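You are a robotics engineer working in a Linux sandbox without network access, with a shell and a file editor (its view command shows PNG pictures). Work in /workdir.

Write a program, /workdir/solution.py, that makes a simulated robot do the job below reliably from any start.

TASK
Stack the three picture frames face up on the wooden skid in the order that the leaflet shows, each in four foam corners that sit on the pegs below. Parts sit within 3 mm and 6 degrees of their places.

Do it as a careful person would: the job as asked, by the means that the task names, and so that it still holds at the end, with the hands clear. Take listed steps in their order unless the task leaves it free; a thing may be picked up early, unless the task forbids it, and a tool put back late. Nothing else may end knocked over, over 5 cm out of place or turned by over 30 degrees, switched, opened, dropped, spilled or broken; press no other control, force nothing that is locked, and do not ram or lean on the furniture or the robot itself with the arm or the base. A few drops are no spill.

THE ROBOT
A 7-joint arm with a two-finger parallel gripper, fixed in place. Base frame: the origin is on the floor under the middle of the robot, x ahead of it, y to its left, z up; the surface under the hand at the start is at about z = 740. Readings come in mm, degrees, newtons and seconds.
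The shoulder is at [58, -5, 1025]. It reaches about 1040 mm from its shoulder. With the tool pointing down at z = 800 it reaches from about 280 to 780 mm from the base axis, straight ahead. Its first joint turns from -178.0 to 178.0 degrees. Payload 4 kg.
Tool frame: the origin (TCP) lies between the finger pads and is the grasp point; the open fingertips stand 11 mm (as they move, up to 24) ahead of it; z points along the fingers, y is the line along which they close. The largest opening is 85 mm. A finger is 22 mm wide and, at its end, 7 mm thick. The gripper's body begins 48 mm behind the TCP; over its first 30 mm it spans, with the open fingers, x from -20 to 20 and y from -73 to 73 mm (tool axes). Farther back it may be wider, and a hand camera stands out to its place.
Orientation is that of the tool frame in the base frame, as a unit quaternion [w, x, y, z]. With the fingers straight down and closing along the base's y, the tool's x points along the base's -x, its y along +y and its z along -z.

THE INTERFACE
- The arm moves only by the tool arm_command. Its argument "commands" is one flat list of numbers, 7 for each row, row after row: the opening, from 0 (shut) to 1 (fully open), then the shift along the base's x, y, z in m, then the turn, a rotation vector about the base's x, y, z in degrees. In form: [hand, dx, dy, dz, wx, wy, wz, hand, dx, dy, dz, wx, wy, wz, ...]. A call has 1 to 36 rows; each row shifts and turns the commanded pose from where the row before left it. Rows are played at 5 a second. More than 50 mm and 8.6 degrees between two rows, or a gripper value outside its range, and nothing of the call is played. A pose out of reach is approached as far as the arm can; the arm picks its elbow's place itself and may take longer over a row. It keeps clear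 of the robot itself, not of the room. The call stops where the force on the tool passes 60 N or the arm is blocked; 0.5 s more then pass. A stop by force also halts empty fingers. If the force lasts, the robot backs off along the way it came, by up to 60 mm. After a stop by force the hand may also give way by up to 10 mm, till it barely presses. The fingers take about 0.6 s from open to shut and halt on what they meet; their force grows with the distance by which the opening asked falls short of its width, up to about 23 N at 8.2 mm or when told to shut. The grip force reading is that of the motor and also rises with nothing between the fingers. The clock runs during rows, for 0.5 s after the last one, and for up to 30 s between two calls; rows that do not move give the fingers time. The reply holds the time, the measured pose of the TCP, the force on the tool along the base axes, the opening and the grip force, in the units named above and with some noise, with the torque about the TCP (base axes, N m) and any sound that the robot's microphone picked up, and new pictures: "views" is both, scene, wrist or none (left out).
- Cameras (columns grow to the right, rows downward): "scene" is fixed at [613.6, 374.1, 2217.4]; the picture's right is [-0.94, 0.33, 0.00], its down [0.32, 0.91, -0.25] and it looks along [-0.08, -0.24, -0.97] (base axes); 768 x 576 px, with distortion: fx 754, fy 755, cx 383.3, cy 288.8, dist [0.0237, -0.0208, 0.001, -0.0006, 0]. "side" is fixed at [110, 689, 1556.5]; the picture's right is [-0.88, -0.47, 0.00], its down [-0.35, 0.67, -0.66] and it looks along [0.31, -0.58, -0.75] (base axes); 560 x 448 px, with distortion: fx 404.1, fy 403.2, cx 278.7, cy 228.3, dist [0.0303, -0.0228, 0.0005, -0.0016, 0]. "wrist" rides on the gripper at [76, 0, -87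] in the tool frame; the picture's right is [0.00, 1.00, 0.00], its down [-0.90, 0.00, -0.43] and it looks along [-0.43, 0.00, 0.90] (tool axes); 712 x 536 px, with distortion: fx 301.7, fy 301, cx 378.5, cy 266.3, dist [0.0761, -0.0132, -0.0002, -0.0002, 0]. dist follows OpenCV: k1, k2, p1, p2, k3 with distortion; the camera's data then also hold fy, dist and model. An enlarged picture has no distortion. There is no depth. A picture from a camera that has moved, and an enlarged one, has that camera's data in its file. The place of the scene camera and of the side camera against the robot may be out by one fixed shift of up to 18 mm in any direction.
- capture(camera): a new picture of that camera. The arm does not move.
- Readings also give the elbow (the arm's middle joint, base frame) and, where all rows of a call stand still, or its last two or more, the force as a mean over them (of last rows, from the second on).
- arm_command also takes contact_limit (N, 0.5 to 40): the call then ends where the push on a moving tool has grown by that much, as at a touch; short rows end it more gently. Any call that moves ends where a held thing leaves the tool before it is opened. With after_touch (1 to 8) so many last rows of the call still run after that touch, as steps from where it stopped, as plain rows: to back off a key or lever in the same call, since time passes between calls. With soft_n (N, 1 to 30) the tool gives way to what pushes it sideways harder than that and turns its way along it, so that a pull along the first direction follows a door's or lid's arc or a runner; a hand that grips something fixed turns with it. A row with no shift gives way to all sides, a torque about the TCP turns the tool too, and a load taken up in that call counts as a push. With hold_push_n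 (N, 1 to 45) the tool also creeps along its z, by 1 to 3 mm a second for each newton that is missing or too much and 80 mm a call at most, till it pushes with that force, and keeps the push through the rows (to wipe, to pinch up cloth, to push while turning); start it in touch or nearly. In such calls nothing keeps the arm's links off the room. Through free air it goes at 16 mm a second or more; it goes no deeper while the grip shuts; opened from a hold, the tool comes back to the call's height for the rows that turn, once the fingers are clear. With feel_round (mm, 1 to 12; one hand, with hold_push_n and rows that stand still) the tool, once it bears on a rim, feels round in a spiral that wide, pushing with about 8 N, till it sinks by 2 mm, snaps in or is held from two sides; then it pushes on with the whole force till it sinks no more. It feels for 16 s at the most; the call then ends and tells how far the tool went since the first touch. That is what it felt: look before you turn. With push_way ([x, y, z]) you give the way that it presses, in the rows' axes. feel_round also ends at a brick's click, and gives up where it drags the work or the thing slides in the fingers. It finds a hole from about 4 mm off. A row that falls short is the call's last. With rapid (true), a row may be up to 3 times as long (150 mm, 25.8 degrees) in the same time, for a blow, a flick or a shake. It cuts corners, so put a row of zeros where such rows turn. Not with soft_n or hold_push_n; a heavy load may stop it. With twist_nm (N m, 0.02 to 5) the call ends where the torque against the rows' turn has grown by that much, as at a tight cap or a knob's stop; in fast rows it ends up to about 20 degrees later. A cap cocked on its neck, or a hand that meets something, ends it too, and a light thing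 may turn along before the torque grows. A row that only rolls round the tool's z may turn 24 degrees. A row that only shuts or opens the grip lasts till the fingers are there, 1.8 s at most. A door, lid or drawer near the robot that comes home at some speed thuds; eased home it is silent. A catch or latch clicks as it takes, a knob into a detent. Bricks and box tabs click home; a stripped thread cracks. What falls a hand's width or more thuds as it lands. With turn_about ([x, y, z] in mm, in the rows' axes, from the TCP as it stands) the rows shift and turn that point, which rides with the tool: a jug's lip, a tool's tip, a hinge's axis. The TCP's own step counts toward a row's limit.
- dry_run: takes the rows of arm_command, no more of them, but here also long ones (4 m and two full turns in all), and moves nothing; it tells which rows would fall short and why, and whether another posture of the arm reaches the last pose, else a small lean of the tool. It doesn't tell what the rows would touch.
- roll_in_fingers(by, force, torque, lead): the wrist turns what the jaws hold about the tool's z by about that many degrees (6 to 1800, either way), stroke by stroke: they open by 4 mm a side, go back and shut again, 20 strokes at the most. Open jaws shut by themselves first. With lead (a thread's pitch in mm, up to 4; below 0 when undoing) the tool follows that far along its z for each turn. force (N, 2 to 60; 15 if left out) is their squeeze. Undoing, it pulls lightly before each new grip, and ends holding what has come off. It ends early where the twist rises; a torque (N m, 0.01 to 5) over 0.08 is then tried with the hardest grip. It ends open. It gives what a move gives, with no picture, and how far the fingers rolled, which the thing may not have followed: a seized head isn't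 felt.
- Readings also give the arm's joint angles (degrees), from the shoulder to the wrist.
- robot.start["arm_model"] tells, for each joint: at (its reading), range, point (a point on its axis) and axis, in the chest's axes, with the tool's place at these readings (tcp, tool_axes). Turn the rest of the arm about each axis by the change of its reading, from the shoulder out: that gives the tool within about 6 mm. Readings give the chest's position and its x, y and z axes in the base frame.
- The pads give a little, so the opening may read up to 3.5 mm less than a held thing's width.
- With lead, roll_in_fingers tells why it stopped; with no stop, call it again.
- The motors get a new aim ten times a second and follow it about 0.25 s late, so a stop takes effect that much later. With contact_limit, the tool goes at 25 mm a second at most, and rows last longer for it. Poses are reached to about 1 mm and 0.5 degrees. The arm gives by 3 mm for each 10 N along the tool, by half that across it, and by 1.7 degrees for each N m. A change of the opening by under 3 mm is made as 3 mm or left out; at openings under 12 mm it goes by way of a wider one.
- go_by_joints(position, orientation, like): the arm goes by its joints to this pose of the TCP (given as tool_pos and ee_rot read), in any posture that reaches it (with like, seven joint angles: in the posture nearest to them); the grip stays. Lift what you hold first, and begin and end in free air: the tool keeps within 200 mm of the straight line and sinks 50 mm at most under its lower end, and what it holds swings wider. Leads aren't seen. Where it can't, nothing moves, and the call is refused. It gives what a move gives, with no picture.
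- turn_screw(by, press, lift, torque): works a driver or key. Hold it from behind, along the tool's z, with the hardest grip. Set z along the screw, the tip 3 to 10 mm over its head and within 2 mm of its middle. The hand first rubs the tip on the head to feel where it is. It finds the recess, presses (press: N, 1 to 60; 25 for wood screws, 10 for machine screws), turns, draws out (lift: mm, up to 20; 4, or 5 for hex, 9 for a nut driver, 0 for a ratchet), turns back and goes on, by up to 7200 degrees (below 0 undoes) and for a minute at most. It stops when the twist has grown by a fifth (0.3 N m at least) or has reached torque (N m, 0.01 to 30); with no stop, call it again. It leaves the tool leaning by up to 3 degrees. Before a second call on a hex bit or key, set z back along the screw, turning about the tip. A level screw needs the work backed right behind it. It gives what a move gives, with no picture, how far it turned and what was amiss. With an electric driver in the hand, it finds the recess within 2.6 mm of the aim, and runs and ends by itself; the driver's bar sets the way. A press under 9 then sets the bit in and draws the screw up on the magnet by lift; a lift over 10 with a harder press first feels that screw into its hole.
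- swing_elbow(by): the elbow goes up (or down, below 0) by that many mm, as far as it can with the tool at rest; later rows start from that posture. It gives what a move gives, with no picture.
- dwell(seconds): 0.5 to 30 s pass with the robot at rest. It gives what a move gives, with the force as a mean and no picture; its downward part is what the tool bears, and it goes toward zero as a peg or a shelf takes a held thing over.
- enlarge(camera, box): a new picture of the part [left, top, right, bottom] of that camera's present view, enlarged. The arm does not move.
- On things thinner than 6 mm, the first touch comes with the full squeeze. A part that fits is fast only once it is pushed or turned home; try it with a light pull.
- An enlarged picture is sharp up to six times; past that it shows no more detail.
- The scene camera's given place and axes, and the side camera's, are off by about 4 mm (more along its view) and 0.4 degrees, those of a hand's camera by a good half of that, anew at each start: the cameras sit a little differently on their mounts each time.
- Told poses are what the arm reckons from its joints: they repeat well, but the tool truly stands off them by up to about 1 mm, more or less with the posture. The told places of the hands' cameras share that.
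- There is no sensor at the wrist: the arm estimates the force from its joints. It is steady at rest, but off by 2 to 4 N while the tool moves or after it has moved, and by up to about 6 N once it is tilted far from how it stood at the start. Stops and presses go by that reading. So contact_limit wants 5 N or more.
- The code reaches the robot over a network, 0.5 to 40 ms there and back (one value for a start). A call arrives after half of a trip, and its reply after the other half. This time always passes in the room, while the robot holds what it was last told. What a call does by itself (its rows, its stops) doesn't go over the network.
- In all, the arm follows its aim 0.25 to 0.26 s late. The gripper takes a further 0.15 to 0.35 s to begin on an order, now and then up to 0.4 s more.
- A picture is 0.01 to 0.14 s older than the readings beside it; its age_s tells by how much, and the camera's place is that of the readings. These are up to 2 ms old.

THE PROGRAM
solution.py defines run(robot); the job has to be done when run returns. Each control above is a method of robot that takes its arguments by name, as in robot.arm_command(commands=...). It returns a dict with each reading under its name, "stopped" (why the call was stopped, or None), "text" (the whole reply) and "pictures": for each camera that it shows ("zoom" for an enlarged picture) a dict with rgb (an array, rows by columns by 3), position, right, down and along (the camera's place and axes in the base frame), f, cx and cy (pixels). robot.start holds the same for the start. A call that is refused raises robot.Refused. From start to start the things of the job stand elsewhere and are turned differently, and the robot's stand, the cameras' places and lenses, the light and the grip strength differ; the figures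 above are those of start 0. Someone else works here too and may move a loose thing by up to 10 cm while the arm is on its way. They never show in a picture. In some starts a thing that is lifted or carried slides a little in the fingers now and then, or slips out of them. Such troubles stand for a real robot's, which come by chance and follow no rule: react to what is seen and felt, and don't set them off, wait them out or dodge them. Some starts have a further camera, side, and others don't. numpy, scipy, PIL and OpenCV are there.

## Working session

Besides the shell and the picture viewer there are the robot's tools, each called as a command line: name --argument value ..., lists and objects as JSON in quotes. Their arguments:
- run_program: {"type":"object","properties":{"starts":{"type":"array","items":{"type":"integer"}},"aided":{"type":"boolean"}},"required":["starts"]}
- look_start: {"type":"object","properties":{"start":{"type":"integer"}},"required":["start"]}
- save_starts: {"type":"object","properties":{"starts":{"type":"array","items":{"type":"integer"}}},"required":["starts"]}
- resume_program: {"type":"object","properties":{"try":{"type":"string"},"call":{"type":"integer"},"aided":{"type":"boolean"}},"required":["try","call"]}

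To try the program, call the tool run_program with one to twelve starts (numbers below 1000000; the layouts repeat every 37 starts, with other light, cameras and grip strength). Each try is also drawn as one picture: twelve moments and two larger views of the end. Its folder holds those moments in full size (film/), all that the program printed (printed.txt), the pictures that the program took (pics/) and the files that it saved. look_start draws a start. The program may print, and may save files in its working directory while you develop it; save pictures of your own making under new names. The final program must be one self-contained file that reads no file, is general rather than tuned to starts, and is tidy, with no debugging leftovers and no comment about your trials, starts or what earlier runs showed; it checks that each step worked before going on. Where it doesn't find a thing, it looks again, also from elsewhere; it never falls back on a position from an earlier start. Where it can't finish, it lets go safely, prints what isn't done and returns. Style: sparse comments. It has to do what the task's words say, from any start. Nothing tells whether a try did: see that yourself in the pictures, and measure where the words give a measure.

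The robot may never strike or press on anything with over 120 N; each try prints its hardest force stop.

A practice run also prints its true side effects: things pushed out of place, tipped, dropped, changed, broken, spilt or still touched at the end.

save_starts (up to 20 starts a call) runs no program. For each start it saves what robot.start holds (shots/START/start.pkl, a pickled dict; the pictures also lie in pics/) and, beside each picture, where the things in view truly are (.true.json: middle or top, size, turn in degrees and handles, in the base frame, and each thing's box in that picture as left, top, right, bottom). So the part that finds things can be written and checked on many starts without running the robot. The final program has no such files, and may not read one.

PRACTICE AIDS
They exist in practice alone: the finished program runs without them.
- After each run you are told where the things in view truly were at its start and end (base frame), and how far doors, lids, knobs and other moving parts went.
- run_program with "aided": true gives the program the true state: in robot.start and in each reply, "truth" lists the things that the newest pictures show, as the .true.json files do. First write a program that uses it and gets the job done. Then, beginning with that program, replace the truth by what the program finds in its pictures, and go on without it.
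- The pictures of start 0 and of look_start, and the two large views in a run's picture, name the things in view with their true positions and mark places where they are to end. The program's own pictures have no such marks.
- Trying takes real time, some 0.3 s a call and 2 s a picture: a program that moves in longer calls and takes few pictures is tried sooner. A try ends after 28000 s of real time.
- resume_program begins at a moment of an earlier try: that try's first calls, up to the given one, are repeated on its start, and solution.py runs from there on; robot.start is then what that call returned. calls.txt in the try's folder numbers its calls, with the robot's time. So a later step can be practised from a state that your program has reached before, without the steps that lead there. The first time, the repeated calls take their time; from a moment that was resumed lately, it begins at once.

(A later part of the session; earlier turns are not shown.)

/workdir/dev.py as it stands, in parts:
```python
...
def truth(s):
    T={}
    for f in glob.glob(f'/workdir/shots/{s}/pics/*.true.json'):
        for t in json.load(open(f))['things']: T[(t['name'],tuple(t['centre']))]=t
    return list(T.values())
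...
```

View /workdir/v/a.png

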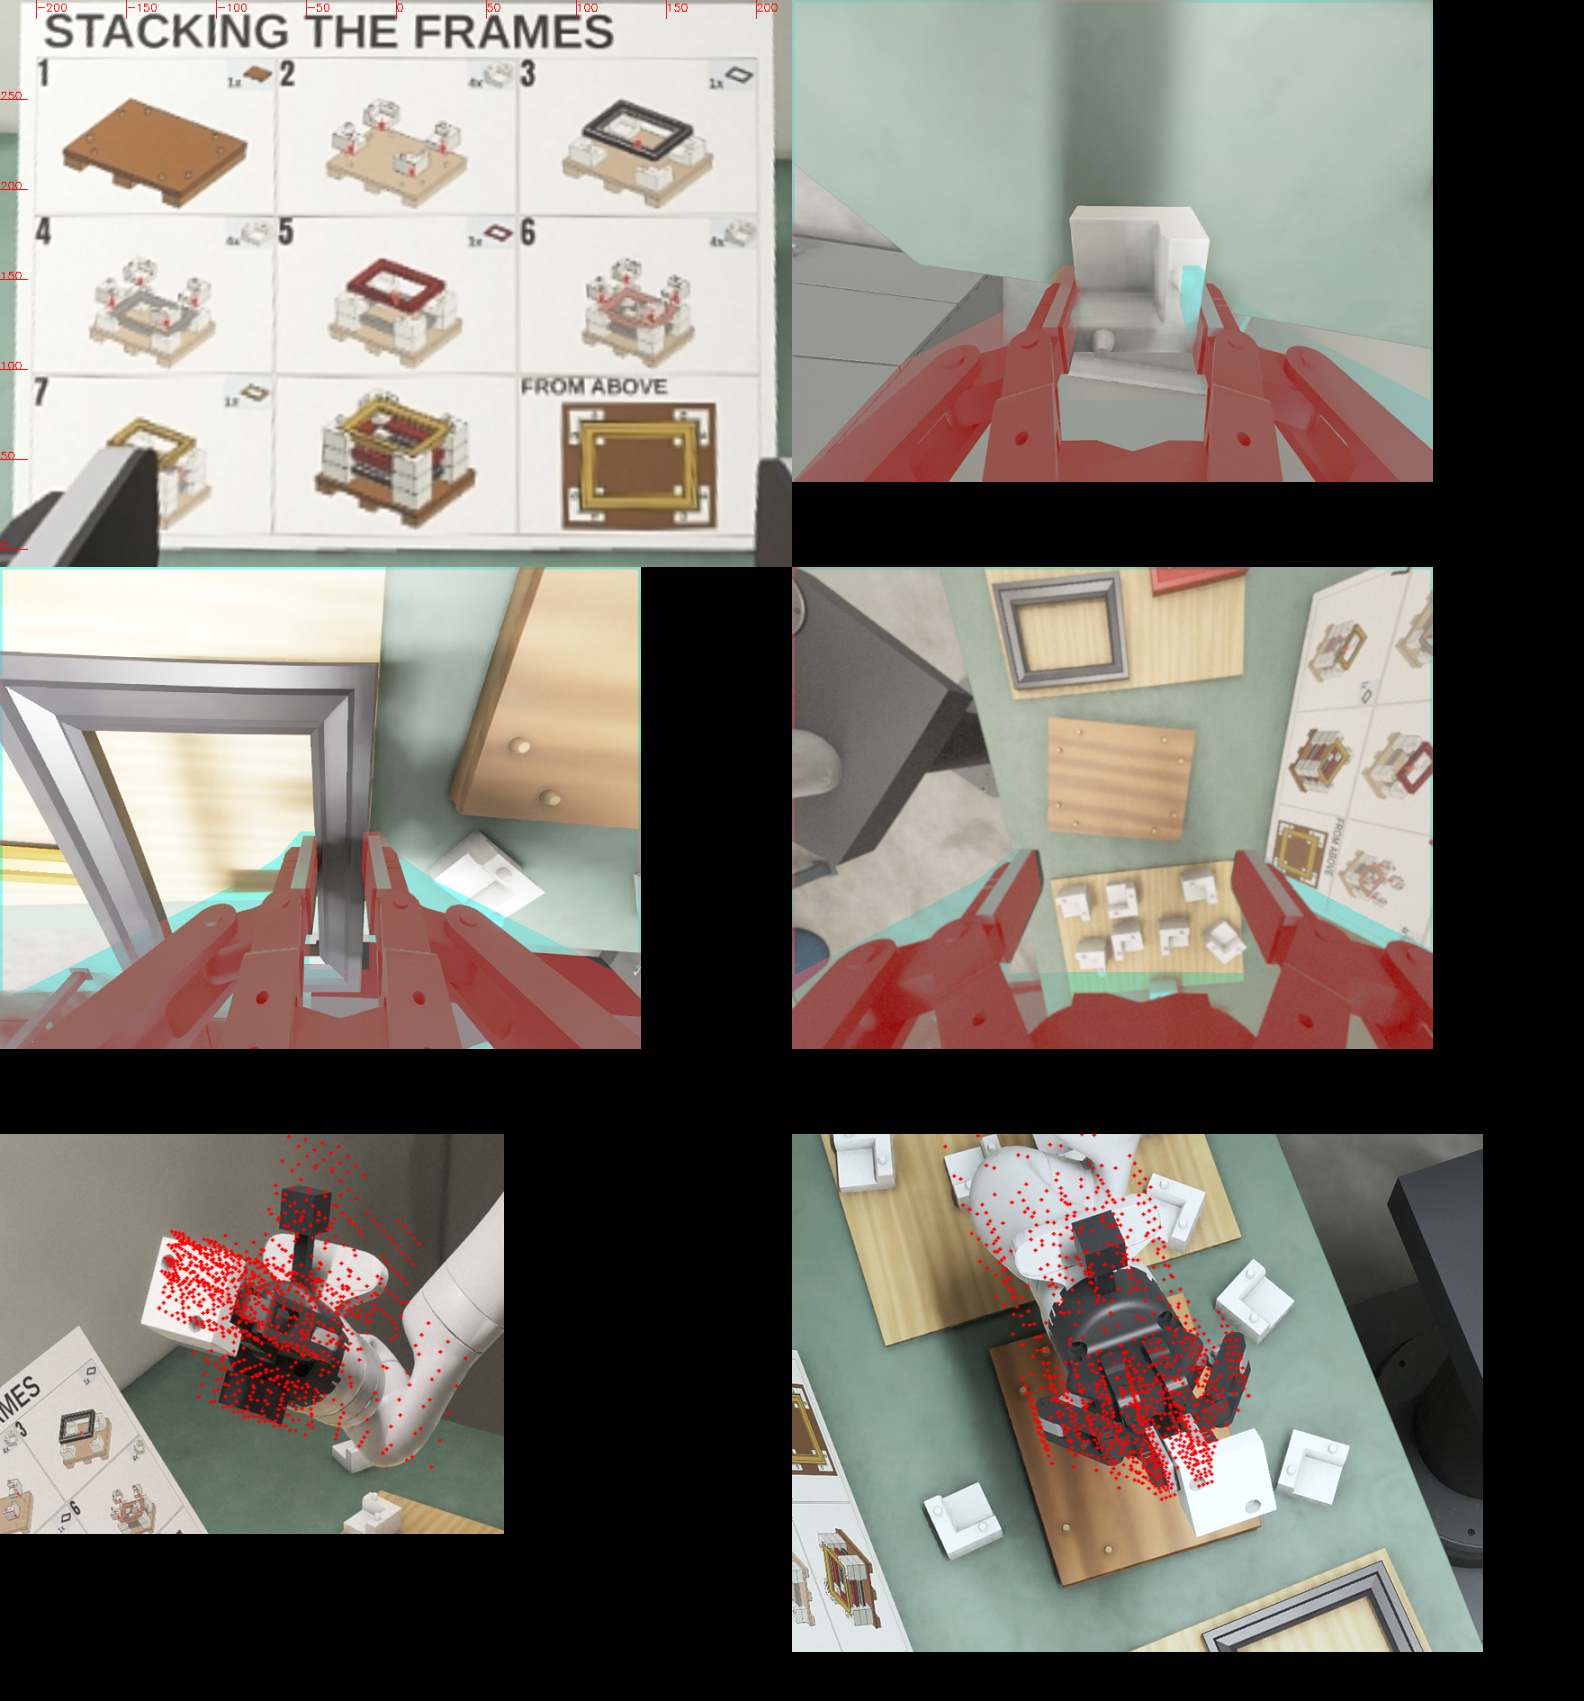

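```bash
cd /workdir; ls -la . src runs; cat src/a_geom.py
```

```text
.:
total 84
drwxr-xr-x  9 agent agent 4096 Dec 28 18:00 .
drwxr-xr-x 22 root  root  4096 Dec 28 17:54 ..
-rw-r--r--  1 agent agent 1700 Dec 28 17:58 col.py
drwxr-xr-x 14 agent agent 4096 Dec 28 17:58 data
-rw-r--r--  1 agent agent 1007 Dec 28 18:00 dev.py
-rw-r--r--  1 agent agent 2353 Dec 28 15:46 exp_head.py
-rw-r--r--  1 agent agent  723 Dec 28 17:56 exp_ik.py
-rw-r--r--  1 agent agent 1233 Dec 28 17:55 leaf.py
-rw-r--r--  1 agent agent 4021 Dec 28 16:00 measure.py
-rw-r--r--  1 agent agent 1105 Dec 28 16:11 measure2.py
-rw-r--r--  1 agent agent  618 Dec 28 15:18 mont.py
drwxr-xr-x  2 agent agent 4096 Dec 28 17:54 pics
-rw-r--r--  1 agent agent  305 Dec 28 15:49 pm.py
drwxr-xr-x 16 agent agent 4096 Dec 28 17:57 runs
drwxr-xr-x 14 agent agent 4096 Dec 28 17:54 shots
-rw-r--r--  1 agent agent 4193 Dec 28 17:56 solution.py
drwxr-xr-x  2 agent agent 4096 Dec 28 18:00 src
drwxr-xr-x  3 agent agent 4096 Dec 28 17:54 start0
-rw-r--r--  1 agent agent 1358 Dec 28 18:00 t1.py
drwxr-xr-x  2 agent agent 4096 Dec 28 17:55 v

runs:
total 64
drwxr-xr-x 16 agent agent 4096 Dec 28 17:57 .
drwxr-xr-x  9 agent agent 4096 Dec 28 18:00 ..
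drwxr-xr-x  2 agent agent 4096 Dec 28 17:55 002_start0
drwxr-xr-x  2 agent agent 4096 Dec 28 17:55 003_start0
drwxr-xr-x  4 agent agent 4096 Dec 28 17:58 004_start0
drwxr-xr-x  4 agent agent 4096 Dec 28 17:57 004_start1
drwxr-xr-x  4 agent agent 4096 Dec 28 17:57 004_start10
drwxr-xr-x  4 agent agent 4096 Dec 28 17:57 004_start11
drwxr-xr-x  4 agent agent 4096 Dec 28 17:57 004_start2
drwxr-xr-x  4 agent agent 4096 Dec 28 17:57 004_start3
drwxr-xr-x  4 agent agent 4096 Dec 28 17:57 004_start4
drwxr-xr-x  4 agent agent 4096 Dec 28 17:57 004_start5
drwxr-xr-x  4 agent agent 4096 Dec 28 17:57 004_start6
drwxr-xr-x  4 agent agent 4096 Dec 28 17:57 004_start7
drwxr-xr-x  4 agent agent 4096 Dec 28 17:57 004_start8
drwxr-xr-x  4 agent agent 4096 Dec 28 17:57 004_start9

src:
total 32
drwxr-xr-x 2 agent agent 4096 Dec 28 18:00 .
drwxr-xr-x 9 agent agent 4096 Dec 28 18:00 ..
-rw-r--r-- 1 agent agent 4965 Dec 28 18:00 a_geom.py
-rw-r--r-- 1 agent agent 5075 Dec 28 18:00 b_parts.py
-rw-r--r-- 1 agent agent 6576 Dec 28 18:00 c_view.py
"""Stacks three picture frames in foam corners on a skid, in the order of the leaflet.

Lengths are in mm, angles in degrees, poses are 4x4 matrices in the base frame.
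"""
import functools
import itertools

import cv2
import numpy as np
from scipy.spatial import ConvexHull
from scipy.spatial.transform import Rotation

UP = np.array([0.0, 0.0, 1.0])


# ---------------------------------------------------------------- geometry

def rot(axis, angle):
    c, s = np.cos(np.radians(angle)), np.sin(np.radians(angle))
    i, j = {"x": (1, 2), "y": (2, 0), "z": (0, 1)}[axis]
    R = np.eye(3)
    R[i, i], R[i, j], R[j, i], R[j, j] = c, -s, s, c
    return R


def from_rotvec(vector):
    return Rotation.from_rotvec(vector, degrees=True).as_matrix()


def to_rotvec(R):
    return Rotation.from_matrix(R).as_rotvec(degrees=True)


def pose(R=None, p=(0, 0, 0)):
    T = np.eye(4)
    if R is not None:
        T[:3, :3] = R
    T[:3, 3] = p
    return T


def inverse(T):
    return pose(T[:3, :3].T, -T[:3, :3].T @ T[:3, 3])


def apply(T, points):
    return np.asarray(points, float) @ T[:3, :3].T + T[:3, 3]


def shifted(T, by):
    return pose(T[:3, :3], T[:3, 3] + by)


def nudged(T, step):
    """T shifted by step[:3] and turned about its origin by step[3:], in base axes."""
    return pose(from_rotvec(step[3:]) @ T[:3, :3], T[:3, 3] + step[:3])


def difference(A, B):
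    """The step that nudges A into B."""
    return np.r_[B[:3, 3] - A[:3, 3], to_rotvec(B[:3, :3] @ A[:3, :3].T)]


def norm(v):
    return np.linalg.norm(v, axis=-1)


def unit(v):
    return v / np.maximum(norm(v), 1e-9)[..., None]


def tilt_of(T):
    return np.degrees(np.arccos(np.clip(T[2, 2], -1, 1)))


def heading(v):
    return np.degrees(np.arctan2(v[1], v[0]))


def wrapped(angle):
    return (angle + 180) % 360 - 180


def box(xs, ys, zs):
    return np.array(list(itertools.product(xs, ys, zs)), float)


def ring(x, y, z):
    return [(-x, -y, z), (x, -y, z), (x, y, z), (-x, y, z), (-x, -y, z)]


class Shape:
    """Convex solids, and sample points along the edges that a picture may show."""

    def __init__(self, spacing=3.0):
        self.spacing = spacing
        self.solids = []
        self.vertices = np.zeros((0, 3))
        self.points = np.zeros((0, 3))
        self.tangents = np.zeros((0, 3))
        self.weights = np.zeros(0)

    def add_solid(self, vertices):
        self.solids.append(np.unique(ConvexHull(vertices).equations.round(6), axis=0))
        self.vertices = np.vstack([self.vertices, vertices])

    def add_samples(self, points, tangents, weight):
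        self.points = np.vstack([self.points, points])
        self.tangents = np.vstack([self.tangents, np.broadcast_to(tangents, points.shape)])
        self.weights = np.r_[self.weights, np.broadcast_to(weight, len(points))]

    def add_edges(self, chain, weight=1.0):
        chain = np.array(chain, float)
        for a, b in zip(chain, chain[1:]):
            count = max(1, int(norm(b - a) / self.spacing))
            along = (np.arange(count)[:, None] + 0.75) / (count + 0.5)
            self.add_samples(a + along * (b - a), unit(b - a), weight)

    def add_circle(self, centre, radius, weight):
        angles = np.arange(12) * np.pi / 6
        spokes = np.c_[np.cos(angles), np.sin(angles), 0 * angles]
        self.add_samples(spokes * radius + centre, np.cross(UP, spokes), weight)
        return spokes * radius + centre

    def add_peg(self, x, y, z):
        foot = self.add_circle((x, y, z), PEG_RADIUS, 0.3)
        tip = self.add_circle((x, y, z + PEG_HEIGHT), PEG_TIP_RADIUS, 0.6)
        self.add_solid(np.vstack([foot, foot + UP * PEG_SHANK, tip]))

    def add_shape(self, other, T):
        back = inverse(T)
        self.solids += [planes @ back for planes in other.solids]
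        self.vertices = np.vstack([self.vertices, apply(T, other.vertices)])
        self.add_samples(apply(T, other.points), other.tangents @ T[:3, :3].T, other.weights)

    @property
    def middle(self):
        return (self.vertices.min(axis=0) + self.vertices.max(axis=0)) / 2

    @property
    def radius(self):
        return norm(self.vertices - self.middle).max()

    def hides(self, points, eye):
        """Which points are hidden from the eye; both are in the shape's own frame."""
        hidden = np.zeros(len(points), bool)
        for planes in self.solids:
            start = points @ planes[:, :3].T + planes[:, 3] + 0.05
            slope = (eye - points) @ planes[:, :3].T + 1e-9
            crossing = -start / slope
            enters = np.where(slope < 0, crossing, 0).max(axis=1).clip(min=0)
            leaves = np.where(slope > 0, crossing, 1).min(axis=1).clip(max=1)
            hidden |= enters < leaves
        return hidden

    def distance(self, points):
        """A lower bound of each point's distance from the shape, negative inside."""
        return np.min([(points @ s[:, :3].T + s[:, 3]).max(axis=1) for s in self.solids], axis=0)
```

```bash
cd /workdir; cat src/b_parts.py; cat src/c_view.py
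```

```text
# ---------------------------------------------------------------- the parts

PEG_RADIUS, PEG_TIP_RADIUS, PEG_SHANK, PEG_HEIGHT = 3.9, 2.6, 3.0, 7.1
CORNER_WIDTH, CORNER_HEIGHT, CORNER_FLOOR = 48.0, 31.0, 14.0
CORNER_PEGS = [(-16.5, 11.0), (11.0, -16.5)]
BAR_WIDTH = 22.0
SKID_HEIGHT = 27.0
LEAFLET_LEAN = 60.0
COLOURS = ("black", "red", "gold")


def corner_shape():
    """Origin under the middle; the walls stand along -x and -y."""
    shape = Shape(2.5)
    h, top, floor = CORNER_WIDTH / 2, CORNER_HEIGHT, CORNER_FLOOR
    wall, rim, bevel = -9.2, -11.3, 25.7
    shape.add_solid(box((-h, h), (-h, h), (0, floor)))
    section = [(-h, 0), (wall, 0), (wall, bevel), (rim, top), (-h, top)]
    for order, peg in zip(([0, 1, 2], [1, 0, 2]), CORNER_PEGS):
        shape.add_solid(np.array([(x, y, z) for x, z in section for y in (-h, h)])[:, order])
        for weight, chain in (
                (1.0, [(-h, -h, top), (-h, h, top), (rim, h, top), (wall, h, bevel), (wall, h, floor), (h, h, floor)]),
                (1.0, [(-h, h, 0), (-h, h, top)]),
                (0.8, [(-h, -h, 0), (-h, h, 0), (h, h, 0)]),
                (0.3, [(rim, rim, top), (rim, h, top)]),
                (0.2, [(wall, wall, floor), (wall, h, floor)])):
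            shape.add_edges(np.array(chain)[:, order], weight)
        shape.add_peg(*peg, top)
        shape.add_circle((*peg, 0), 4.4, 0.8)
    shape.add_edges([(-h, -h, 0), (-h, -h, top)])
    shape.add_edges([(h, h, 0), (h, h, floor)])
    return shape


def frame_shape():
    """Origin under the middle, face up, the long bars along x."""
    shape = Shape(5.0)
    for section in ([(0, 0), (0, 15), (1, 16), (7, 16), (9, 14), (9, 0)],
                    [(8, 0), (8, 14), (BAR_WIDTH, 10.5), (BAR_WIDTH, 0)]):
        for k in range(4):
            shape.add_solid(np.array([ring(80 - d, 60 - d, z)[k + j] for d, z in section for j in (0, 1)]))
    for inset, z, weight in ((0, 0, 0.6), (0, 15, 1.0), (1, 16, 0.3), (7, 16, 0.6), (9, 14, 0.6),
                             (17, 12, 0.4), (BAR_WIDTH, 11, 1.0), (BAR_WIDTH, 0, 0.3)):
        shape.add_edges(ring(80 - inset, 60 - inset, z), weight)
    return shape


def corner_slots(level):
    """The four corner poses of a level, in the skid's frame."""
    return [pose(rot("z", 90 * k), point) for k, point in enumerate(ring(71.8, 51.8, level * CORNER_HEIGHT)[:4])]


def frame_slot(level):
    return pose(p=(0, 0, level * CORNER_HEIGHT + CORNER_FLOOR))


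def skid_shape():
    """Origin in the middle of the deck."""
    shape = Shape(4.0)
    shape.add_solid(box((-105, 105), (-85, 85), (-SKID_HEIGHT, 0)))
    shape.add_edges(ring(105, 85, 0))
    for slot, peg in itertools.product(corner_slots(0), CORNER_PEGS):
        shape.add_peg(*apply(slot, (*peg, 0)))
    return shape


def on_sheet(right, up):
    """Leaflet frame: origin in the middle of its foot, x away from the reader, y to the reader's left."""
    right, up = np.broadcast_arrays(right, up)
    return np.stack([up, -right, 0 * up], axis=-1) @ rot("y", -LEAFLET_LEAN).T


def leaflet_shape():
    shape = Shape(10.0)
    sheet = on_sheet([-210, 210, 210, -210, -210], [0, 0, 297, 297, 0])
    shape.add_solid(np.vstack([sheet, box([300], (-210, 210), [0])]))
    shape.add_edges(sheet)
    return shape


CORNER, FRAME, SKID, LEAFLET = corner_shape(), frame_shape(), skid_shape(), leaflet_shape()


def finger_reach(opening):
    """How far the fingertips stand ahead of the TCP."""
    return float(np.interp(opening, [0, 14, 30, 48, 62, 85], [24.2, 24.2, 23.2, 21.3, 18.0, 10.6]))


@functools.lru_cache(maxsize=None)
def hand_shape(opening):
    """The hand in the tool frame; its samples are points to test for clearance."""
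    shape = Shape()
    gap, tip = opening / 2, finger_reach(opening)
    knuckle = 58 + 0.18 * opening
    sections = [(11, gap, gap + 7.5, tip), (11, gap, gap + 13, tip - 19), (14, gap, gap + 22, tip - 38),
                (20, gap * 0.7, knuckle, -52), (20, 0, knuckle, -85)]
    solids = [box((-20, 20), (-40, 40), (-85, -48)), box((-38, 38), (-43, 43), (-140, -78)),
              box((-65, -35), (-25, 25), (-135, -68)), box((30, 85), (-47, 47), (-180, -135)),
              box((-47, 47), (-47, 47), (-350, -135))]
    for side, pair in itertools.product((-1, 1), zip(sections, sections[1:])):
        solids.append(np.vstack([box((-x, x), (side * near, side * far), [z]) for x, near, far, z in pair]))
    for solid in solids:
        shape.add_solid(solid)
    camera = box((60, 105), (-18, 18), (-125, -80))
    for solid in [*solids, camera]:
        shape.add_samples(filled_box(solid), UP, 1.0)
    return shape


def filled_box(vertices):
    """A lattice over a solid that is given by its eight vertices in binary order."""
    count = 5 if np.ptp(vertices, axis=0).max() > 60 else 4
    shares = np.linspace(0, 1, count)
    blend = np.c_[1 - shares, shares]
    lattice = np.einsum("ai,bj,ck,ijkd->abcd", blend, blend, blend, vertices.reshape(2, 2, 2, 3))
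    outer = np.ones((count,) * 3, bool)
    outer[1:-1, 1:-1, 1:-1] = False
    return lattice[outer]


# ---------------------------------------------------------------- pictures

def told_camera(picture):
    axes = np.array([picture["right"], picture["down"], picture["along"]], float).T
    return pose(Rotation.from_matrix(axes).as_matrix(), picture["position"])


class View:
    """A picture with its camera; blockers are (shape, pose) pairs that stand in the way."""

    def __init__(self, picture, camera, blockers=()):
        self.rgb = np.ascontiguousarray(picture["rgb"], np.uint8)
        self.height, self.width = self.rgb.shape[:2]
        self.focal = np.array([picture["f"], picture.get("fy") or picture["f"]], float)
        self.centre = np.array([picture["cx"], picture["cy"]], float)
        self.dist = np.array(picture["dist"], float) if "dist" in picture else np.zeros(5)
        self.camera = camera
        self.blockers = list(blockers)
        r, g, b = cv2.split(np.log(self.rgb.astype(np.float32) + 20))
        self.tones = cv2.merge([(r + g + b) / 3, r - g, 0.7 * (b - g)])

    @property
    def eye(self):
        return self.camera[:3, 3]

    def project(self, points):
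        local = (points - self.eye) @ self.camera[:3, :3]
        depth = np.maximum(local[..., 2], 1e-3)
        x, y = (local[..., 0] / depth).clip(-9, 9), (local[..., 1] / depth).clip(-9, 9)
        if self.dist.any():
            k1, k2, p1, p2, k3 = self.dist
            r2 = np.minimum(x * x + y * y, 3.0)
            gain = 1 + r2 * (k1 + r2 * (k2 + r2 * k3))
            x, y = (x * gain + 2 * p1 * x * y + p2 * (r2 + 2 * x * x),
                    y * gain + p1 * (r2 + 2 * y * y) + 2 * p2 * x * y)
        return np.stack([x, y], axis=-1) * self.focal + self.centre

    def contains(self, pixels, border=3):
        u, v = pixels[..., 0], pixels[..., 1]
        return (u > border) & (v > border) & (u < self.width - 1 - border) & (v < self.height - 1 - border)

    def sees(self, points, others=()):
        seen = self.contains(self.project(points))
        for shape, T in [*self.blockers, *others]:
            back = inverse(T)
            seen[seen] = ~shape.hides(apply(back, points[seen]), apply(back, self.eye))
        return seen

    def pixel_size(self, point):
        return max((point - self.eye) @ self.camera[:3, 2], 30.0) / self.focal[0]

    def sample(self, image, points):
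        pixels = self.project(points).astype(np.float32)
        values = cv2.remap(image, pixels.reshape(len(pixels), -1, 2), None, cv2.INTER_LINEAR,
                           borderMode=cv2.BORDER_REPLICATE)
        return values.reshape(points.shape[:-1] + image.shape[2:])


class EdgeMatch:
    """The picture edges that lie within reach of a posed shape's visible edge samples."""

    def __init__(self, view, shape, T, reach, others=()):
        points = apply(T, shape.points)
        tangents = shape.tangents @ T[:3, :3].T
        across = np.cross(unit(points - view.eye), tangents)
        keep = view.sees(points, [(shape, T), *others]) & (norm(across) > 0.3)
        self.view, self.local, self.weights = view, shape.points[keep], shape.weights[keep]
        self.share = self.weights.sum() / shape.weights.sum()
        self.pixel = view.pixel_size(points[keep].mean(axis=0) if keep.any() else T[:3, 3])
        self.planes, self.strength = np.zeros((0, 1, 3)), np.zeros((0, 1))
        if keep.any():
            self.scan(points[keep], tangents[keep], unit(across[keep]), reach)

    def scan(self, points, tangents, across, reach):
        step = max(0.6 * self.pixel, reach / 25)
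        half = int(reach / step) + 4
        offsets = np.arange(-half, half + 1) * step
        smear = np.linspace(-1, 1, 5) * max(0.5, 1.5 * self.pixel)
        grid = (points[:, None, None] + offsets[:, None, None] * across[:, None, None]
                + smear[:, None] * tangents[:, None, None])
        profile = self.view.sample(self.view.tones, grid).mean(axis=2)
        slope = norm(profile[:, 4:] + 2 * profile[:, 3:-1] - 2 * profile[:, 1:-3] - profile[:, :-4]) / 3
        before, here, after = slope[:, :-2], slope[:, 1:-1], slope[:, 2:]
        grain = 2 * np.percentile(slope, 35, axis=1, keepdims=True) + 0.004
        height = np.where((here >= before) & (here > after), here - grain, 0).clip(min=0)
        fraction = (before - after) / np.minimum(2 * (before - 2 * here + after), -1e-9)
        best = np.argsort(-height, axis=1)[:, :4]
        found = np.take_along_axis(offsets[3:-3] + step * fraction.clip(-1, 1), best, axis=1)
        height = np.take_along_axis(height, best, axis=1)
        self.strength = height / (height + 0.04)
        rays = points[:, None] + found[..., None] * across[:, None] - self.view.eye
        self.planes = unit(np.cross(rays, tangents[:, None])) @ self.view.camera[:3, :3]

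    def pair(self, T, spread):
        """For each sample: its place, its edge's sight plane, the miss and the trust in it."""
        points = apply(T, self.local)
        planes = self.planes @ self.view.camera[:3, :3].T
        misses = np.einsum("nkj,nj->nk", planes, points - self.view.eye)
        trust = self.strength * np.exp(-0.5 * (misses / max(spread, 0.6 * self.pixel)) ** 2)
        pick = np.arange(len(points)), trust.argmax(axis=1)
        return points, planes[pick], misses[pick], trust[pick]

    def support(self, T):
        trust = self.pair(T, 0.5)[3]
        return float(trust @ self.weights / (self.weights.sum() + 3))


def pose_slopes(points, planes, T):
    return np.c_[planes, np.radians(np.cross(points - T[:3, 3], planes))]


class Fit:
    def __init__(self, T, support, share):
        self.T, self.support, self.share = T, support, share


def refine(view, shape, T, reaches, slack, others=(), axes=None, prior=None):
    """Pulls a pose onto the picture's edges; slack is the prior's spread along and about axes."""
    prior = T if prior is None else prior
    to_axes = np.kron(np.eye(2), np.eye(3) if axes is None else axes.T)
    stiffness = to_axes.T @ np.diag(1 / np.square(slack, dtype=float)) @ to_axes
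    for reach in reaches:
        match = EdgeMatch(view, shape, T, reach, others)
        for spread in np.array([0.6, 0.5, 0.4, 0.3, 0.25, 0.2]) * reach:
            points, planes, misses, trust = match.pair(T, spread)
            J = pose_slopes(points, planes, T)
            weighted = J.T * trust * match.weights / (2 * max(spread, 0.6 * match.pixel)) ** 2
            T = nudged(T, np.linalg.solve(weighted @ J + stiffness,
                                          stiffness @ difference(T, prior) - weighted @ misses))
    return Fit(T, match.support(T), match.share)
```

```bash
cd /workdir; cat dev.py mont.py pm.py exp_head.py exp_ik.py; cat solution.py | head -150
```

```text
import pickle,glob,sys,json,time
for f in sorted(glob.glob('/workdir/src/*.py')): exec(compile(open(f).read(),f,'exec'))
from mont import mont
np.set_printoptions(suppress=True,precision=2,linewidth=200)
def truth(s):
    T={}
    for f in glob.glob(f'/workdir/shots/{s}/pics/*.true.json'):
        for t in json.load(open(f))['things']: T[(t['name'],tuple(t['centre']))]=t
    return list(T.values())
def load(f,op=85):
    p=pickle.load(open(f,'rb')); return View(p,told_camera(p),[(hand_shape(op),pose(p['R'],p['tool_pos']))])
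def dots(im,view,P,col,sc=1,r=1.5):
    for (u,v) in view.project(P): cv2.circle(im,(int(((u+.5)*sc-.5)*16),int(((v+.5)*sc-.5)*16)),int(r*16),col,-1,cv2.LINE_AA,4)
def draw(view,shape,T,others=(),sc=1,im=None,r=1.2):
    if im is None: im=cv2.resize(view.rgb[:,:,::-1],None,fx=sc,fy=sc,interpolation=cv2.INTER_CUBIC)
    m=EdgeMatch(view,shape,T,1.5,others); P,_,_,tr=m.pair(T,.5)
    dots(im,view,P[tr>.3],(255,0,0),sc,r); dots(im,view,P[tr<=.3],(0,0,255),sc,r)
    return im
import sys,cv2,numpy as np
def mont(files,out,cols=3,scale=1.0):
    ims=[cv2.imread(f) if isinstance(f,str) else f for f in files]
    ims=[cv2.resize(i,None,fx=scale,fy=scale,interpolation=cv2.INTER_AREA if scale<1 else cv2.INTER_CUBIC) for i in ims]
    h=max(i.shape[0] for i in ims);w=max(i.shape[1] for i in ims)
    rows=(len(ims)+cols-1)//cols
    M=np.zeros((rows*h,cols*w,3),np.uint8)
    for k,i in enumerate(ims):
        M[k//cols*h:k//cols*h+i.shape[0],k%cols*w:k%cols*w+i.shape[1]]=i
    cv2.imwrite(out,M)
if __name__=="__main__":
    mont(sys.argv[4:],sys.argv[1],int(sys.argv[2]),float(sys.argv[3]))
import sys,pickle,cv2
from mont import mont
ims=[]
for f in sys.argv[4:]:
    i=pickle.load(open(f,'rb'))['rgb'][:,:,::-1].copy() if f.endswith('pkl') else cv2.imread(f)
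    cv2.putText(i,f.split('/')[-1],(5,20),0,.7,(255,0,255),2); ims.append(i)
mont(ims,sys.argv[1],int(sys.argv[2]),float(sys.argv[3]))
import numpy as np, pickle, cv2
from scipy.spatial.transform import Rotation as Rot
def RM(q): return Rot.from_quat([q[1],q[2],q[3],q[0]]).as_matrix()
def E(a,b): return Rot.from_euler(a,b,degrees=True).as_matrix()
def down(psi,tilt=0): return E('z',psi)@np.diag([1.,-1,-1])@E('y',tilt)
class X:
    def __init__(s,robot):
        s.robot=robot; s.r=robot.start; s.n=0; s.w=robot.start['pictures'].get('wrist')
        if s.w is None: s.w=robot.capture(camera='wrist')['pictures']['wrist']
        s.Rc=s.R.T@np.array([s.w['right'],s.w['down'],s.w['along']]).T; s.pc=s.R.T@(s.w['position']-s.p); s.g=1
    @property
    def p(s): return np.array(s.r['tool_pos'])
    @property
    def R(s): return RM(s.r['ee_rot'])
    def show(s,tag=''):
        r=s.r; print(tag,r['clock'],r['tool_pos'],r['ee_rot'],'F',r['contact_force'],r.get('mean force'),'op',r['opening'],r['grip_force'],r['joint angles'],r['stopped'],{k:v for k,v in r.items() if 'sound' in k or 'hear' in k})
    def mv(s,p=None,R=None,g=None,step=40,tag='',**k):
        if g is not None: s.g=g/85
        p=s.p if p is None else p; R=s.R if R is None else R
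        d=np.array(p)-s.p; w=Rot.from_matrix(R@s.R.T).as_rotvec(degrees=True)
        n=int(max(np.linalg.norm(d)/step,np.linalg.norm(w)/8))+1
        s.r=s.robot.arm_command(commands=[s.g,*(d/n/1000),*(w/n)]*n+[s.g,0,0,0,0,0,0]*2,**k)
        s.show(tag+str(np.round(p,1)))
    def grip(s,g):
        s.g=g/85; s.r=s.robot.arm_command(commands=[s.g,0,0,0,0,0,0]*3); s.show('grip')
    def aim(s,t,dist,R):
        s.mv(np.array(t)-R@s.Rc@np.array([0,-.25,1])/1.03*dist-R@s.pc,R)
    def save(s,name,pic):
        pic=dict(pic); pic['tool_pos']=s.p; pic['R']=s.R
        pickle.dump(pic,open(f'{name}_{s.n:02d}.pkl','wb')); s.n+=1
    def zoom(s,t,rad,name,cam='wrist'):
        if cam=='wrist':
            w=s.w; c=s.Rc.T@(s.R.T@(np.array(t)-s.p)-s.pc)
        else:
            w=s.robot.start['pictures'][cam]; c=np.array([w['right'],w['down'],w['along']])@(np.array(t)-w['position'])
        u=w['f']*c[0]/c[2]+w['cx']; v=w['f']*c[1]/c[2]+w['cy']; h=w['f']*rad/c[2]
        H,W=w['rgb'].shape[:2]
        r=s.robot.enlarge(camera=cam,box=[int(max(0,u-h)),int(max(0,v-h)),int(min(W,u+h)),int(min(H,v+h))]); s.save(name,r['pictures']['zoom'])
    def cap(s,name): s.save(name,s.robot.capture(camera='wrist')['pictures']['wrist'])
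def ik(p,R):
    d=np.array(p)-309.5*R[:,2]-[60,0,1025]; r=np.hypot(*d[:2]); a,b=420.8,314.5
    j4=np.arccos(np.clip((d@d-a*a-b*b)/(2*a*b),-1,1)); j2=np.arctan2(r,d[2])-np.arctan2(b*np.sin(j4),a+b*np.cos(j4)); j1=np.arctan2(d[1],d[0])
    M=(E('z',np.degrees(j1))@E('y',np.degrees(j2+j4))).T@R@E('z',180)
    return np.degrees([j1,j2,0,j4,-np.arctan2(M[1,2],M[0,2]),np.arccos(M[2,2]),-np.arctan2(M[2,1],-M[2,0])])
def gj(x,p,R):
    q=Rot.from_matrix(R).as_quat(scalar_first=True); j=ik(p,R)
    try:
        x.r=x.robot.go_by_joints(position=[float(v) for v in p],orientation=[float(v) for v in q],like=[float(v) for v in j]); x.show(f'gj{np.round(p)}{j.round()}')
    except x.robot.Refused as e: print('REFUSED',p,j,e)
import numpy as np, pickle, cv2
from scipy.spatial.transform import Rotation as Rot
def RM(q): return Rot.from_quat([q[1],q[2],q[3],q[0]]).as_matrix()
def E(a,b): return Rot.from_euler(a,b,degrees=True).as_matrix()
def down(psi,tilt=0): return E('z',psi)@np.diag([1.,-1,-1])@E('y',tilt)
class X:
    def __init__(s,robot):
        s.robot=robot; s.r=robot.start; s.n=0; s.w=robot.start['pictures'].get('wrist')
        if s.w is None: s.w=robot.capture(camera='wrist')['pictures']['wrist']
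        s.Rc=s.R.T@np.array([s.w['right'],s.w['down'],s.w['along']]).T; s.pc=s.R.T@(s.w['position']-s.p); s.g=1
    @property
    def p(s): return np.array(s.r['tool_pos'])
    @property
    def R(s): return RM(s.r['ee_rot'])
    def show(s,tag=''):
        r=s.r; print(tag,r['clock'],r['tool_pos'],r['ee_rot'],'F',r['contact_force'],r.get('mean force'),'op',r['opening'],r['grip_force'],r['joint angles'],r['stopped'],{k:v for k,v in r.items() if 'sound' in k or 'hear' in k})
    def mv(s,p=None,R=None,g=None,step=40,tag='',**k):
        if g is not None: s.g=g/85
        p=s.p if p is None else p; R=s.R if R is None else R
        d=np.array(p)-s.p; w=Rot.from_matrix(R@s.R.T).as_rotvec(degrees=True)
        n=int(max(np.linalg.norm(d)/step,np.linalg.norm(w)/8))+1
        s.r=s.robot.arm_command(commands=[s.g,*(d/n/1000),*(w/n)]*n+[s.g,0,0,0,0,0,0]*2,**k)
        s.show(tag+str(np.round(p,1)))
    def grip(s,g):
        s.g=g/85; s.r=s.robot.arm_command(commands=[s.g,0,0,0,0,0,0]*3); s.show('grip')
    def aim(s,t,dist,R):
        s.mv(np.array(t)-R@s.Rc@np.array([0,-.25,1])/1.03*dist-R@s.pc,R)
    def save(s,name,pic):
        pic=dict(pic); pic['tool_pos']=s.p; pic['R']=s.R
        pickle.dump(pic,open(f'{name}_{s.n:02d}.pkl','wb')); s.n+=1
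    def zoom(s,t,rad,name,cam='wrist'):
        if cam=='wrist':
            w=s.w; c=s.Rc.T@(s.R.T@(np.array(t)-s.p)-s.pc)
        else:
            w=s.robot.start['pictures'][cam]; c=np.array([w['right'],w['down'],w['along']])@(np.array(t)-w['position'])
        u=w['f']*c[0]/c[2]+w['cx']; v=w['f']*c[1]/c[2]+w['cy']; h=w['f']*rad/c[2]
        H,W=w['rgb'].shape[:2]
        r=s.robot.enlarge(camera=cam,box=[int(max(0,u-h)),int(max(0,v-h)),int(min(W,u+h)),int(min(H,v+h))]); s.save(name,r['pictures']['zoom'])
    def cap(s,name): s.save(name,s.robot.capture(camera='wrist')['pictures']['wrist'])
def ik(p,R):
    d=np.array(p)-309.5*R[:,2]-[60,0,1025]; r=np.hypot(*d[:2]); a,b=420.8,314.5
    j4=np.arccos(np.clip((d@d-a*a-b*b)/(2*a*b),-1,1)); j2=np.arctan2(r,d[2])-np.arctan2(b*np.sin(j4),a+b*np.cos(j4)); j1=np.arctan2(d[1],d[0])
    M=(E('z',np.degrees(j1))@E('y',np.degrees(j2+j4))).T@R@E('z',180)
    return np.degrees([j1,j2,0,j4,-np.arctan2(M[1,2],M[0,2]),np.arccos(M[2,2]),-np.arctan2(M[2,1],-M[2,0])])
def gj(x,p,R):
    q=Rot.from_matrix(R).as_quat(scalar_first=True); j=ik(p,R)
    try:
        x.r=x.robot.go_by_joints(position=[float(v) for v in p],orientation=[float(v) for v in q],like=[float(v) for v in j]); x.show(f'gj{np.round(p)}{j.round()}')
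    except x.robot.Refused as e: print('REFUSED',p,j,e)
def run(robot):
    x=X(robot)
    sk=[t for t in robot.start['truth'] if 'skid' in t['name']][0]['centre']
    a0=np.degrees(np.arctan2(sk[1],sk[0]-60))
    x.mv(x.p*[1,1,0]+[0,0,1080])
    for a in a0+np.arange(-2,3)*24+3:
        gj(x,np.array([60,0,1070])+E('z',a)@[480,-20,0],down(a+90,12)); x.cap('survey')
    print(x.r['text'])
    gj(x,np.array([60,0,1080])+E('z',a0)@[480,0,0],down(a0,65)); x.cap('leaflet')
    if abs(sk[0]-469)<1:
        p=np.array([500,50,900.]); R=down(40); gj(x,p,R)
        for k in range(3): x.r=robot.arm_command(commands=[1,0,0,0,0,0,0]); x.show('zero')
        for d in ([.2,0,0],[0,.2,0],[0,0,.2]):
            for k in range(10): x.r=robot.arm_command(commands=[1,*(np.array(d)/1000),0,0,0]); x.show(str(d))
        print(robot.dry_run(commands=[1,.2,0,0,0,0,0,1,.2,0,0,0,0,0]))
        print(robot.dry_run(commands=[1,.1,0,0,0,0,0]))
        for p,R in (([284,-44,860],down(0)),([284,-44,860],down(80)),([300,0,860],down(90)),([780,-250,860],down(60)),([500,0,900],down(170)),([500,0,900],down(-170)),([500,0,900],down(0,55)),([500,0,900],down(0,-40))):
            gj(x,p,R)
```

View /workdir/start0/pics/000_scene.png

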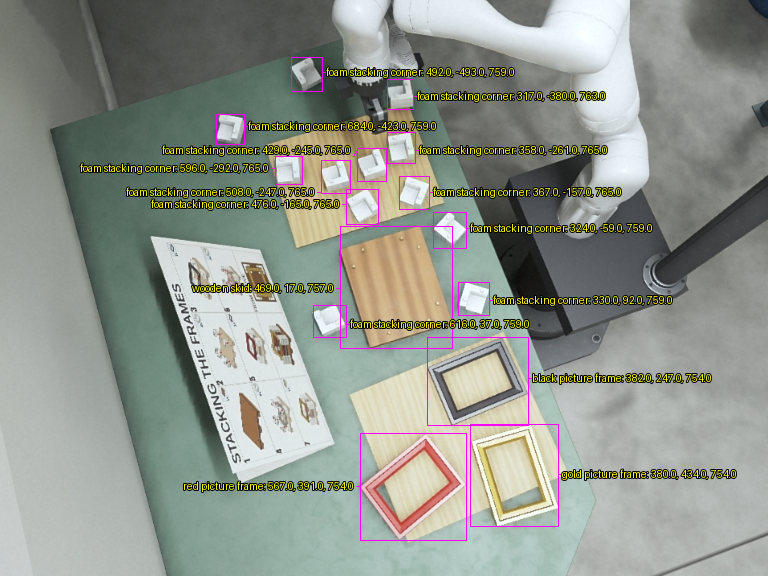

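```bash
cd /workdir; python3 pm.py v/a.png 3 0.75 data/0/survey_0*.pkl data/0/leaflet_05.pkl; python3 pm.py v/b.png 3 0.75 data/6/survey_0*.pkl data/6/leaflet_05.pkl; python3 -c "
from dev import *
for t in truth(0): print(t)
"
```

```text
{'name': 'wooden skid', 'centre': [469.0, 17.0, 757.0], 'size': [210.0, 170.0, 34.0], 'yaw': -92.0, 'tilt': 0, 'foot_top_z': [740.0, 774.0], 'box': [340, 226, 452, 348]}
{'name': 'foam stacking corner', 'centre': [330.0, 92.0, 759.0], 'size': [48.0, 48.0, 38.0], 'yaw': 53.0, 'tilt': 0, 'foot_top_z': [740.0, 778.0], 'box': [458, 282, 489, 315]}
{'name': 'foam stacking corner', 'centre': [492.0, -493.0, 759.0], 'size': [48.0, 48.0, 38.0], 'yaw': 101.0, 'tilt': 0, 'foot_top_z': [740.0, 778.0], 'box': [291, 57, 322, 91]}
{'name': 'foam stacking corner', 'centre': [616.0, 37.0, 759.0], 'size': [48.0, 48.0, 38.0], 'yaw': -174.0, 'tilt': 0, 'foot_top_z': [740.0, 778.0], 'box': [313, 305, 346, 337]}
{'name': 'foam stacking corner', 'centre': [358.0, -261.0, 765.0], 'size': [48.0, 48.0, 38.0], 'yaw': -9.0, 'tilt': 0, 'foot_top_z': [746.0, 784.0], 'box': [387, 132, 415, 163]}
{'name': 'black picture frame', 'centre': [382.0, 247.0, 754.0], 'size': [160.0, 120.0, 16.0], 'yaw': 3.0, 'tilt': 0, 'foot_top_z': [746.0, 762.0], 'box': [427, 337, 528, 425]}
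{'name': 'foam stacking corner', 'centre': [324.0, -59.0, 759.0], 'size': [48.0, 48.0, 38.0], 'yaw': 119.0, 'tilt': 0, 'foot_top_z': [740.0, 778.0], 'box': [433, 212, 466, 248]}
{'name': 'foam stacking corner', 'centre': [429.0, -245.0, 765.0], 'size': [48.0, 48.0, 38.0], 'yaw': -90.0, 'tilt': 0, 'foot_top_z': [746.0, 784.0], 'box': [357, 148, 386, 181]}
{'name': 'foam stacking corner', 'centre': [508.0, -247.0, 765.0], 'size': [48.0, 48.0, 38.0], 'yaw': -93.0, 'tilt': 0, 'foot_top_z': [746.0, 784.0], 'box': [321, 160, 350, 193]}
{'name': 'foam stacking corner', 'centre': [476.0, -165.0, 765.0], 'size': [48.0, 48.0, 38.0], 'yaw': 11.0, 'tilt': 0, 'foot_top_z': [746.0, 784.0], 'box': [346, 189, 378, 224]}
{'name': 'red picture frame', 'centre': [567.0, 391.0, 754.0], 'size': [160.0, 120.0, 16.0], 'yaw': -161.0, 'tilt': 0, 'foot_top_z': [746.0, 762.0], 'box': [360, 433, 466, 540]}
{'name': 'foam stacking corner', 'centre': [367.0, -157.0, 765.0], 'size': [48.0, 48.0, 38.0], 'yaw': -41.0, 'tilt': 0, 'foot_top_z': [746.0, 784.0], 'box': [399, 176, 429, 209]}
{'name': 'foam stacking corner', 'centre': [596.0, -292.0, 765.0], 'size': [48.0, 48.0, 38.0], 'yaw': -13.0, 'tilt': 0, 'foot_top_z': [746.0, 784.0], 'box': [275, 156, 302, 184]}
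{'name': 'foam stacking corner', 'centre': [317.0, -380.0, 763.0], 'size': [48.0, 48.0, 38.0], 'yaw': -101.0, 'tilt': 9, 'foot_top_z': [740.0, 785.0], 'box': [387, 79, 413, 109]}
{'name': 'foam stacking corner', 'centre': [684.0, -423.0, 759.0], 'size': [48.0, 48.0, 38.0], 'yaw': -31.0, 'tilt': 0, 'foot_top_z': [740.0, 778.0], 'box': [216, 114, 244, 144]}
{'name': 'gold picture frame', 'centre': [380.0, 434.0, 754.0], 'size': [160.0, 120.0, 16.0], 'yaw': 86.0, 'tilt': 0, 'foot_top_z': [746.0, 762.0], 'box': [470, 424, 558, 526]}
```

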